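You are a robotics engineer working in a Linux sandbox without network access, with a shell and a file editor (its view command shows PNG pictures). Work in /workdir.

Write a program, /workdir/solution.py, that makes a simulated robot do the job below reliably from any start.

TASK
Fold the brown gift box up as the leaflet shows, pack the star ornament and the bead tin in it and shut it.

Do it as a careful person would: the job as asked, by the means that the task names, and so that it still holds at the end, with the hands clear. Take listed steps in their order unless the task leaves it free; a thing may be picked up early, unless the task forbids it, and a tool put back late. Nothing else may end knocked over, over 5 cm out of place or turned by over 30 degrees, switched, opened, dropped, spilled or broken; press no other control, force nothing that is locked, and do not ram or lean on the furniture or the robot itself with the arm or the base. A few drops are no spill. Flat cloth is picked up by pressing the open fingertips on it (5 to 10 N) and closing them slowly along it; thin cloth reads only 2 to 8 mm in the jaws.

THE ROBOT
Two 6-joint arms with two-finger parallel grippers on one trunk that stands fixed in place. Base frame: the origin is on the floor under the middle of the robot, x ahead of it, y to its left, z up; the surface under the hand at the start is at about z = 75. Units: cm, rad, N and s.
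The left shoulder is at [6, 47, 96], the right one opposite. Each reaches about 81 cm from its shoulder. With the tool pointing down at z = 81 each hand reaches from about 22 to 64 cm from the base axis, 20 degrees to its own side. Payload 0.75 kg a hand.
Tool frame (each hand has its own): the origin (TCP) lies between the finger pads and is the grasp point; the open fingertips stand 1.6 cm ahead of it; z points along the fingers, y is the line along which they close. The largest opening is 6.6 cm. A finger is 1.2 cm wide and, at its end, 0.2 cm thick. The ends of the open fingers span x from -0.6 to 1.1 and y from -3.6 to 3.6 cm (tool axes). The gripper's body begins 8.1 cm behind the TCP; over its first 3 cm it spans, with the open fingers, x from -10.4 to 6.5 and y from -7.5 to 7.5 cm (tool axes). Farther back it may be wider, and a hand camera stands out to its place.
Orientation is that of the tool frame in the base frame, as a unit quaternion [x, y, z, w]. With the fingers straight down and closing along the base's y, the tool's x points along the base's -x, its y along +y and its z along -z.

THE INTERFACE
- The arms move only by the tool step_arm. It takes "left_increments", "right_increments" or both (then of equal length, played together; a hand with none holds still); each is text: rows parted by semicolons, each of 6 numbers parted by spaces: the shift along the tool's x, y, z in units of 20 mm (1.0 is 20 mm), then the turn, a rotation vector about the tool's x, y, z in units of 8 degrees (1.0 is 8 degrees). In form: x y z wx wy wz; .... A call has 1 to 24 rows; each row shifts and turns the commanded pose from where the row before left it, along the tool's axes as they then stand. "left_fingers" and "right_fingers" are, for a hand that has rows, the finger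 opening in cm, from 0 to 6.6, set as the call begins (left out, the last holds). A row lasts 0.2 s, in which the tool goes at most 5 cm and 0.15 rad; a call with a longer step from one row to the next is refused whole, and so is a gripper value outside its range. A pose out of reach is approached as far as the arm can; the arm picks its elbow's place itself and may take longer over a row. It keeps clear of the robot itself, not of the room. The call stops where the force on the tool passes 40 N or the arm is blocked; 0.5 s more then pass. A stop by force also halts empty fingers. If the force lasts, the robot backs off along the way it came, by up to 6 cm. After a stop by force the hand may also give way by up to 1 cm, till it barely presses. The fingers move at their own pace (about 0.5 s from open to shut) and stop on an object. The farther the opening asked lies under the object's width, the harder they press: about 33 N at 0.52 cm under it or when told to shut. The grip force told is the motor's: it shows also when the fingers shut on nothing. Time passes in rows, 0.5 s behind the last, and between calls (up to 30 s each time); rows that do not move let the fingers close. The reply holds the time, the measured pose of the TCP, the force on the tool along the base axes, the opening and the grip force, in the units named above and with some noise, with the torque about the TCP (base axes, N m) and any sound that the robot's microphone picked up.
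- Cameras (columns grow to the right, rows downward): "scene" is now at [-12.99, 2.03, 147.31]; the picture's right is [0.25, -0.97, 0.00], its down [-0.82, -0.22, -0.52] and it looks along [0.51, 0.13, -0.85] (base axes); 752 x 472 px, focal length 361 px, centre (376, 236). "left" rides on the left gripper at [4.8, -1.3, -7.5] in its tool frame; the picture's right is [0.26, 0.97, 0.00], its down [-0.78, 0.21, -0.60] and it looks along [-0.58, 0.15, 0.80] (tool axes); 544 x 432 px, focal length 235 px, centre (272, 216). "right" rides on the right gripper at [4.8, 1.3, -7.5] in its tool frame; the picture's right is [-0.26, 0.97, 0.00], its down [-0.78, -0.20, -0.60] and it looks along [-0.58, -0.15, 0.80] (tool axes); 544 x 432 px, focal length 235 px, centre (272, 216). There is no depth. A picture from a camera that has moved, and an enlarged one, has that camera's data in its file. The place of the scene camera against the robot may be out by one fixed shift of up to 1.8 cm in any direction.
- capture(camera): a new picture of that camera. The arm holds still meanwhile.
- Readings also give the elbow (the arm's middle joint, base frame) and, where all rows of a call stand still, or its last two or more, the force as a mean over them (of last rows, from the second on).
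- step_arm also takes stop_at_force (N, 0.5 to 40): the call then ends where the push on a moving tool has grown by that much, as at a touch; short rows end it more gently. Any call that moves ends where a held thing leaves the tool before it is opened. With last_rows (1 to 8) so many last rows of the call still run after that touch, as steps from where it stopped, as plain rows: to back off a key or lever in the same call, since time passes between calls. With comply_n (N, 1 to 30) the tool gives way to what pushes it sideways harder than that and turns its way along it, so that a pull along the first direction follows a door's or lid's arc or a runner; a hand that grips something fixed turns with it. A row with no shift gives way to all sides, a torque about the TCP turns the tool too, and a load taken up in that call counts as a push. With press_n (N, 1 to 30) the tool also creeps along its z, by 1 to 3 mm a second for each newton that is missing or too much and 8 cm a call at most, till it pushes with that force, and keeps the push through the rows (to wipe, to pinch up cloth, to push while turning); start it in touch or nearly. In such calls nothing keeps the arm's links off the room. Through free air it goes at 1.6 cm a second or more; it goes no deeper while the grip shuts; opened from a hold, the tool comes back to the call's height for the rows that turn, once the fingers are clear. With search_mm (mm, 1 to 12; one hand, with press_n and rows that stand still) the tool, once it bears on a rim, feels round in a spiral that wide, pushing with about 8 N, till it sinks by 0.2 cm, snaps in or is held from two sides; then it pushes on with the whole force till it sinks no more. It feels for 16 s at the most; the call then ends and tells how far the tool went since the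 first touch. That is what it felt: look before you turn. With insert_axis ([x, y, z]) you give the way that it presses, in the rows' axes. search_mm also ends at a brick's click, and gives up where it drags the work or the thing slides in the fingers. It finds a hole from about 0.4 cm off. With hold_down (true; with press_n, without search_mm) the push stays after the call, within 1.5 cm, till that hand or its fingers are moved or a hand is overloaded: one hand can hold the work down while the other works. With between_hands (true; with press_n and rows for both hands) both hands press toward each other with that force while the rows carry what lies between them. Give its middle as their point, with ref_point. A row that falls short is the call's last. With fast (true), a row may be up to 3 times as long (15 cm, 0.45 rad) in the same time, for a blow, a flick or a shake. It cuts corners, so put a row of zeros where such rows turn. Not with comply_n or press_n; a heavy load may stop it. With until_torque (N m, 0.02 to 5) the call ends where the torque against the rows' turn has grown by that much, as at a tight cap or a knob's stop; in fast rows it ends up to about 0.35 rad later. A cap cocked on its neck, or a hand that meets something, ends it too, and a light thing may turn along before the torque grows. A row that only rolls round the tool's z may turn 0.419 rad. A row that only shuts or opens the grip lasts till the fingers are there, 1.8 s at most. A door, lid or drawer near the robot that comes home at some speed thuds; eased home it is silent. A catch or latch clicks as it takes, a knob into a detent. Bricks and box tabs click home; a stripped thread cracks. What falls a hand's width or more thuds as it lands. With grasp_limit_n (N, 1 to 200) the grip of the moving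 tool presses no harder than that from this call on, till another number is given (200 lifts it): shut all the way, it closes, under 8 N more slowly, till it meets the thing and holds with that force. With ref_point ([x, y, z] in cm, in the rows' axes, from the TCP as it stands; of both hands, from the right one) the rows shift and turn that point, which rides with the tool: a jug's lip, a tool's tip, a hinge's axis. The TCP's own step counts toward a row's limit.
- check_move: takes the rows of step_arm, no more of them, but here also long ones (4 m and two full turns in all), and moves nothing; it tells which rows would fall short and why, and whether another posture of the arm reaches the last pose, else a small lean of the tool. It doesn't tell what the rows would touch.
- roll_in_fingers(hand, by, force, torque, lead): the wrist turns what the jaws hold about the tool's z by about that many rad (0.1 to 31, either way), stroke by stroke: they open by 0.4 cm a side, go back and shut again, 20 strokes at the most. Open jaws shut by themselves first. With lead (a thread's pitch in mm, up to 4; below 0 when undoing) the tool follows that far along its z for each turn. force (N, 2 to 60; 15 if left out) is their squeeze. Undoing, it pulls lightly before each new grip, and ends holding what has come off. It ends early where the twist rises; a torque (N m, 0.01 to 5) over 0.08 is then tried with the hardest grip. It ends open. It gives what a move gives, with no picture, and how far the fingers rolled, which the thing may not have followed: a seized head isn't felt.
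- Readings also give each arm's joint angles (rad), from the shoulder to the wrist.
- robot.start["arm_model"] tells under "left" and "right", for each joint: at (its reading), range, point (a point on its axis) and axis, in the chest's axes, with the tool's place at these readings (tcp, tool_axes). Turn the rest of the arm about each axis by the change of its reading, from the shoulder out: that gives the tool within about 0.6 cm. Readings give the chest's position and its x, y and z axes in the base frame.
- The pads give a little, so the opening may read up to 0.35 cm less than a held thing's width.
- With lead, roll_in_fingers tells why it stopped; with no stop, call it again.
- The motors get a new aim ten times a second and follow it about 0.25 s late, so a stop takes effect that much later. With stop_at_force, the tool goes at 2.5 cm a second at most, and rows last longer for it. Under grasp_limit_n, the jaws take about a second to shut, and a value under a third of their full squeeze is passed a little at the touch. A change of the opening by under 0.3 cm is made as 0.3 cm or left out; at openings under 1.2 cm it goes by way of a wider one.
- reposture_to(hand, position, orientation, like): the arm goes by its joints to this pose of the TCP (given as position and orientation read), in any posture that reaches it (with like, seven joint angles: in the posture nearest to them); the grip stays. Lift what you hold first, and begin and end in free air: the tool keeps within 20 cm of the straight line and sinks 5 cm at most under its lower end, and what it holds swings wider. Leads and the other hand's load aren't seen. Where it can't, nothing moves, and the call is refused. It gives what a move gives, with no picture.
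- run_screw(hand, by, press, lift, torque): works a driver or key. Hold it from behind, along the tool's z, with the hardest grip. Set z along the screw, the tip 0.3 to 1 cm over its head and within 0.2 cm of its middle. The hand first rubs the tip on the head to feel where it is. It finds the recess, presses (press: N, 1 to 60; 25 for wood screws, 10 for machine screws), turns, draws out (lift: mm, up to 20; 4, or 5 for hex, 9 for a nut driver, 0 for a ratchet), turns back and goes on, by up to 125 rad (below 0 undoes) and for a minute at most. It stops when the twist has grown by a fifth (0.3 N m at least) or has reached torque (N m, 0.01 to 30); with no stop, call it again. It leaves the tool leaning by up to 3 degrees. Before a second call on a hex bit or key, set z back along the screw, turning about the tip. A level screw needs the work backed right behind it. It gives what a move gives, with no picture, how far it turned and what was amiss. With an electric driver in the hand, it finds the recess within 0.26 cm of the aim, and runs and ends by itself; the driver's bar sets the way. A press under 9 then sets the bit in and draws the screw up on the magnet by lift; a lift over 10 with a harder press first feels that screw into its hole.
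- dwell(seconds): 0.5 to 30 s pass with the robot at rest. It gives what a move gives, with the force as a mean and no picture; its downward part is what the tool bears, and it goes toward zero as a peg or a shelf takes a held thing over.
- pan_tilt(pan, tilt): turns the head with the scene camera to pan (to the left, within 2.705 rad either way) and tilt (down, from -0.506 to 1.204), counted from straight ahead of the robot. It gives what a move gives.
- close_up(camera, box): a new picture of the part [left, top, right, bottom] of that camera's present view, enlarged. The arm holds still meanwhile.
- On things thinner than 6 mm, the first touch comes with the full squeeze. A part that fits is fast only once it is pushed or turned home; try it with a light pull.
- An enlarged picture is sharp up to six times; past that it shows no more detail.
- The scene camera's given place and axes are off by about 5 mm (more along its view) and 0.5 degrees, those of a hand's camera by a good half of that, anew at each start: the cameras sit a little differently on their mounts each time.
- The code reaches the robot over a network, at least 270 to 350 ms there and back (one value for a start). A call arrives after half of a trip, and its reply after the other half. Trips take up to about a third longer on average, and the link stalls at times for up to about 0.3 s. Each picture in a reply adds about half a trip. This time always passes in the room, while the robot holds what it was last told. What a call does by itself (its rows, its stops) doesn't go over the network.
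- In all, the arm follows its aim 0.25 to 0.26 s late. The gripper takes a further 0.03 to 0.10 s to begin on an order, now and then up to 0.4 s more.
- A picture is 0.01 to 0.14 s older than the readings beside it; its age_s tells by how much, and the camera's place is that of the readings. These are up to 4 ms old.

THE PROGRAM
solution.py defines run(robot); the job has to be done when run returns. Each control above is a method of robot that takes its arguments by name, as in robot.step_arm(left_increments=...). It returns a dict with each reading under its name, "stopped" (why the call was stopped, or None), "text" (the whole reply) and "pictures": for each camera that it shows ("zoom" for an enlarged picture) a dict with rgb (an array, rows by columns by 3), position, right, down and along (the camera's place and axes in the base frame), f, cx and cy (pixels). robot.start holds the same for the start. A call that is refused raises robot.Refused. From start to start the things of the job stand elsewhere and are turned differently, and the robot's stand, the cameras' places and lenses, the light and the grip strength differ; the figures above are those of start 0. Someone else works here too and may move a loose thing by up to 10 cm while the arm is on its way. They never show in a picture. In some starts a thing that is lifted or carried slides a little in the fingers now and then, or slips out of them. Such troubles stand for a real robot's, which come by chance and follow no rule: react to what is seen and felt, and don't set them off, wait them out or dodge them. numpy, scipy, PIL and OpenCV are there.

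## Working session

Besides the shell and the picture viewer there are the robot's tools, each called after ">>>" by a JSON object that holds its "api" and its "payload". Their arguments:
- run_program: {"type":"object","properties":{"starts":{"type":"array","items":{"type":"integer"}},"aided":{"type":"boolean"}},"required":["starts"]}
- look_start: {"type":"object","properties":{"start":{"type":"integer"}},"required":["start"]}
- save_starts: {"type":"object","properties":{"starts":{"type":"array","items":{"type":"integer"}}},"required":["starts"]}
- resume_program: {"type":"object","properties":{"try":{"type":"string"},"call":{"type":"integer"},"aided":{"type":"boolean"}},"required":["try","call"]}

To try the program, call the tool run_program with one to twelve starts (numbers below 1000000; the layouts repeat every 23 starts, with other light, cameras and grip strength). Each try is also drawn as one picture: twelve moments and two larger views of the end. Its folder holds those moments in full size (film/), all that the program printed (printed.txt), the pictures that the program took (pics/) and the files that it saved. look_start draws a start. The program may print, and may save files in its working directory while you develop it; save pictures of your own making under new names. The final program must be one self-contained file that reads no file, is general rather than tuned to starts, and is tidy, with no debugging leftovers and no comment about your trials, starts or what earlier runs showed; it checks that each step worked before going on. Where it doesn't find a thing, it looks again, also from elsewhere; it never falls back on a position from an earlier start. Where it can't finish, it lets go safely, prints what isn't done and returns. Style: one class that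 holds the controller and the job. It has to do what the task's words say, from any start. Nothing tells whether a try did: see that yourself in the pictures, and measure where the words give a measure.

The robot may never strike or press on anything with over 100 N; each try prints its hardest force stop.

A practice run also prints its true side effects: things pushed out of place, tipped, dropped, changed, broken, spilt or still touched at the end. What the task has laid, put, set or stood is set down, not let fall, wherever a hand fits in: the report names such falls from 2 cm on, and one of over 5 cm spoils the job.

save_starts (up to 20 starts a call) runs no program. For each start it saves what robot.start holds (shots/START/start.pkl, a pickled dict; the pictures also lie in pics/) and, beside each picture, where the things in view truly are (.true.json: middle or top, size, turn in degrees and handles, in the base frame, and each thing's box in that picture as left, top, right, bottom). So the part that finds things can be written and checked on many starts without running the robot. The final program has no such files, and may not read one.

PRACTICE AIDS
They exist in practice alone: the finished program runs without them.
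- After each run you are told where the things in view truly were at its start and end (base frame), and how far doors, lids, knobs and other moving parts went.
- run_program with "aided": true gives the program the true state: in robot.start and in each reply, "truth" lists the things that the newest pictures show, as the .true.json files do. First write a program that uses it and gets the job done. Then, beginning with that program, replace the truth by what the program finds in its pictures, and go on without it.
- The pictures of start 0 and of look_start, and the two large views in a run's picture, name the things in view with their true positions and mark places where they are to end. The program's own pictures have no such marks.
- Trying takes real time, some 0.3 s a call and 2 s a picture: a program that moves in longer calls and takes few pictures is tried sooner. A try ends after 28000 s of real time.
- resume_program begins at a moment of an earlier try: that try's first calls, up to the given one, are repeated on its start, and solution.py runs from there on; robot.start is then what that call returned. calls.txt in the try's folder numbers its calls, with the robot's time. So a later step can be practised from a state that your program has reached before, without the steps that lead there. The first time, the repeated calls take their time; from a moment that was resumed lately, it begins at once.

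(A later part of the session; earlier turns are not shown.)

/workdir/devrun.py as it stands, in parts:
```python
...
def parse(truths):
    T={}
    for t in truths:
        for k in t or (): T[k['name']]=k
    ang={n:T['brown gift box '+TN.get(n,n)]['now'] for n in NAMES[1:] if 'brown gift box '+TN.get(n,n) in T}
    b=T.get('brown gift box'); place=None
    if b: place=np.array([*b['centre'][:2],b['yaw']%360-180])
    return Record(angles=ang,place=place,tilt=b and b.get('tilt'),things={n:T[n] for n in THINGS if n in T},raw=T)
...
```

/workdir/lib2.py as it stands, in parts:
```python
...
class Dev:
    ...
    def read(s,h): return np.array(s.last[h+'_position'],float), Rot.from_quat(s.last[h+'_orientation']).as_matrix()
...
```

View /tmp/v126.png

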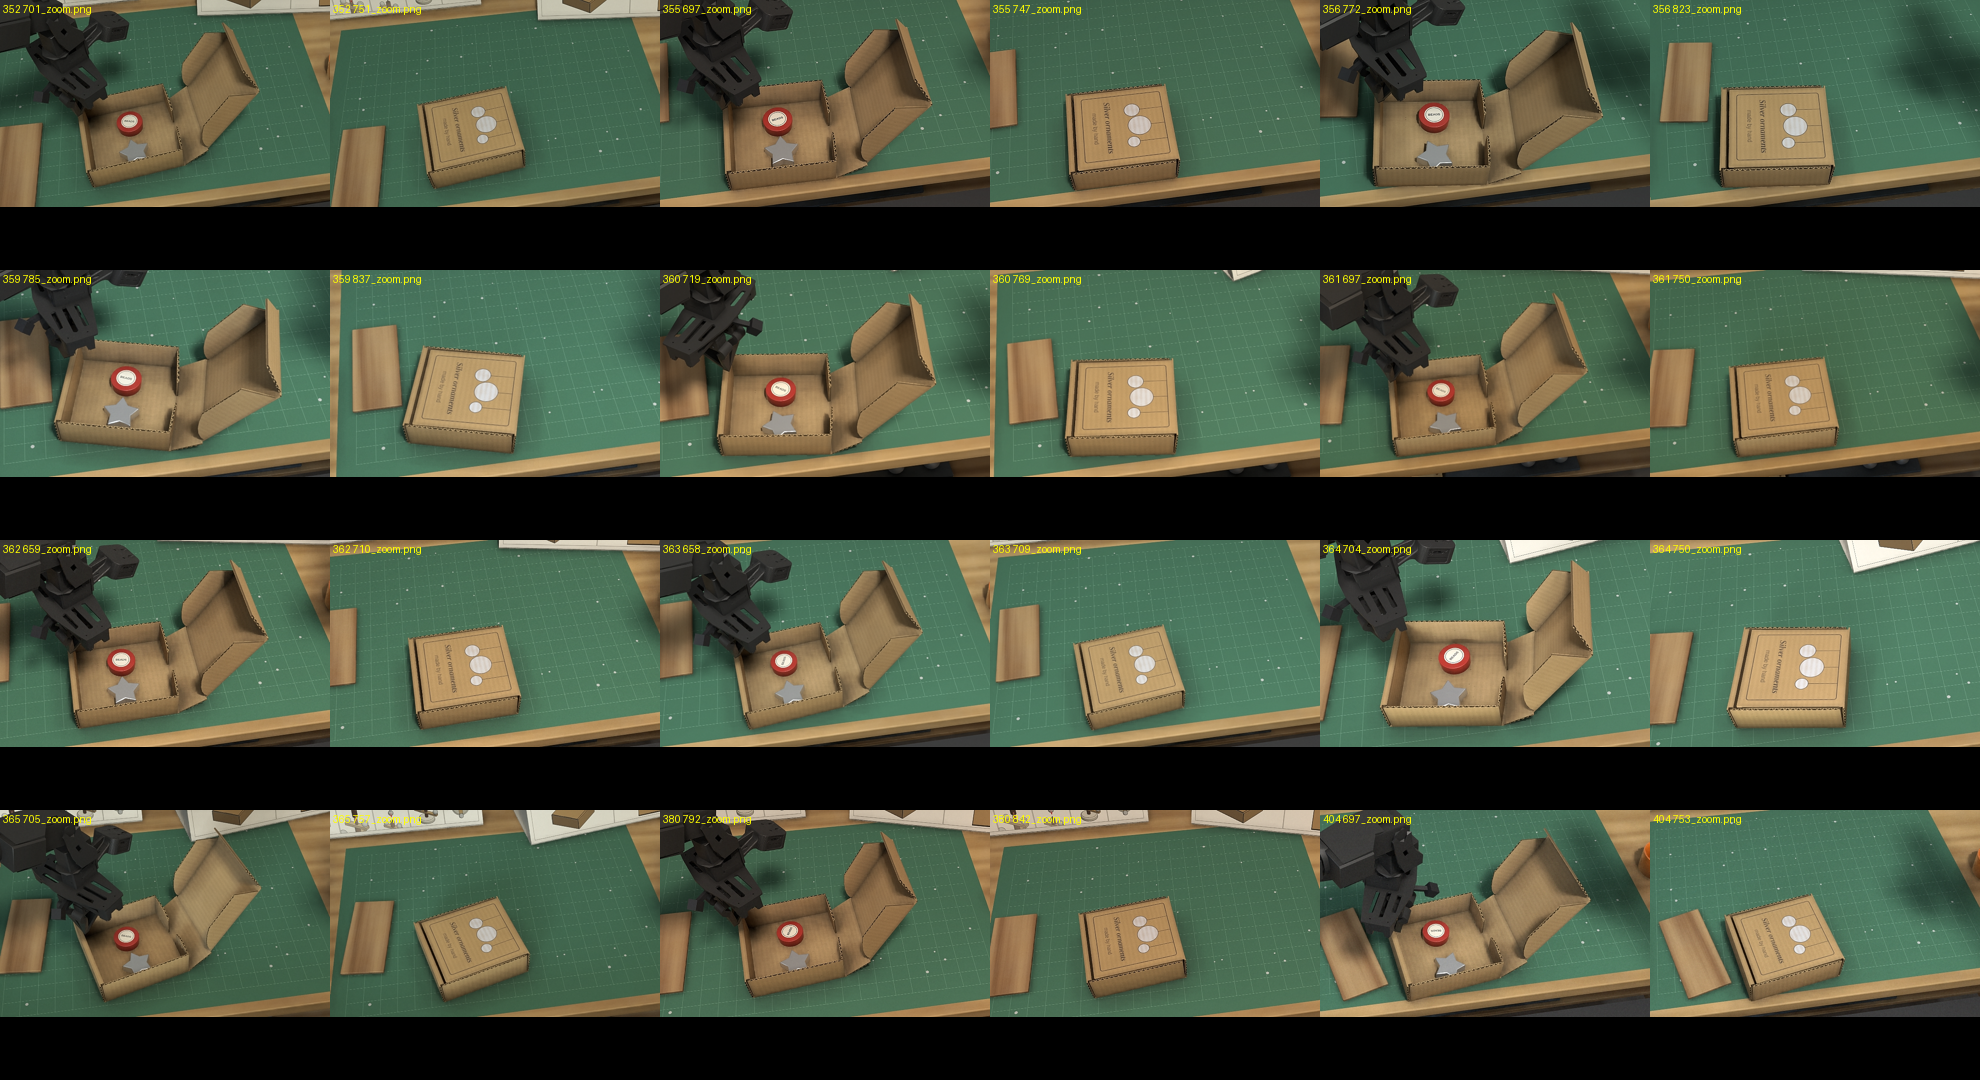

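```bash
cd /workdir && for d in runs/126_start*; do echo "== $d"; grep -i -E "slip|short|drop|fell|thud|stop|not done|again" $d/printed.txt | sort | uniq -c | head -6; tail -1 $d/printed.txt; done; grep -n -E "open\(|\.load\(|pickle|truth" solution.py | head; python -c "import ast;ast.parse(open('solution.py').read());print('ok')"
```

```text
== runs/126_start352
The box is folded, packed and shut.
== runs/126_start355
      1 Trying to fold the back up: a move fell short.
The box is folded, packed and shut.
== runs/126_start356
The box is folded, packed and shut.
== runs/126_start359
      1 Trying to pack the star ornament: stopped in row 1 (right hand): the held thing left the tool; the commanded pose is now the measured one.
The box is folded, packed and shut.
== runs/126_start360
The box is folded, packed and shut.
== runs/126_start361
The box is folded, packed and shut.
== runs/126_start362
The box is folded, packed and shut.
== runs/126_start363
The box is folded, packed and shut.
== runs/126_start364
      1 Trying to fold the front up and roll it in: a move fell short.
The box is folded, packed and shut.
== runs/126_start365
The box is folded, packed and shut.
== runs/126_start380
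      1 Trying to fold the front up and roll it in: a move fell short.
The box is folded, packed and shut.
== runs/126_start404
The box is folded, packed and shut.
2085:    def reopen(self):
2096:            return self.reopen() if self.angle('back', 'lid') > 135 else self.fold_flap()
ok
```

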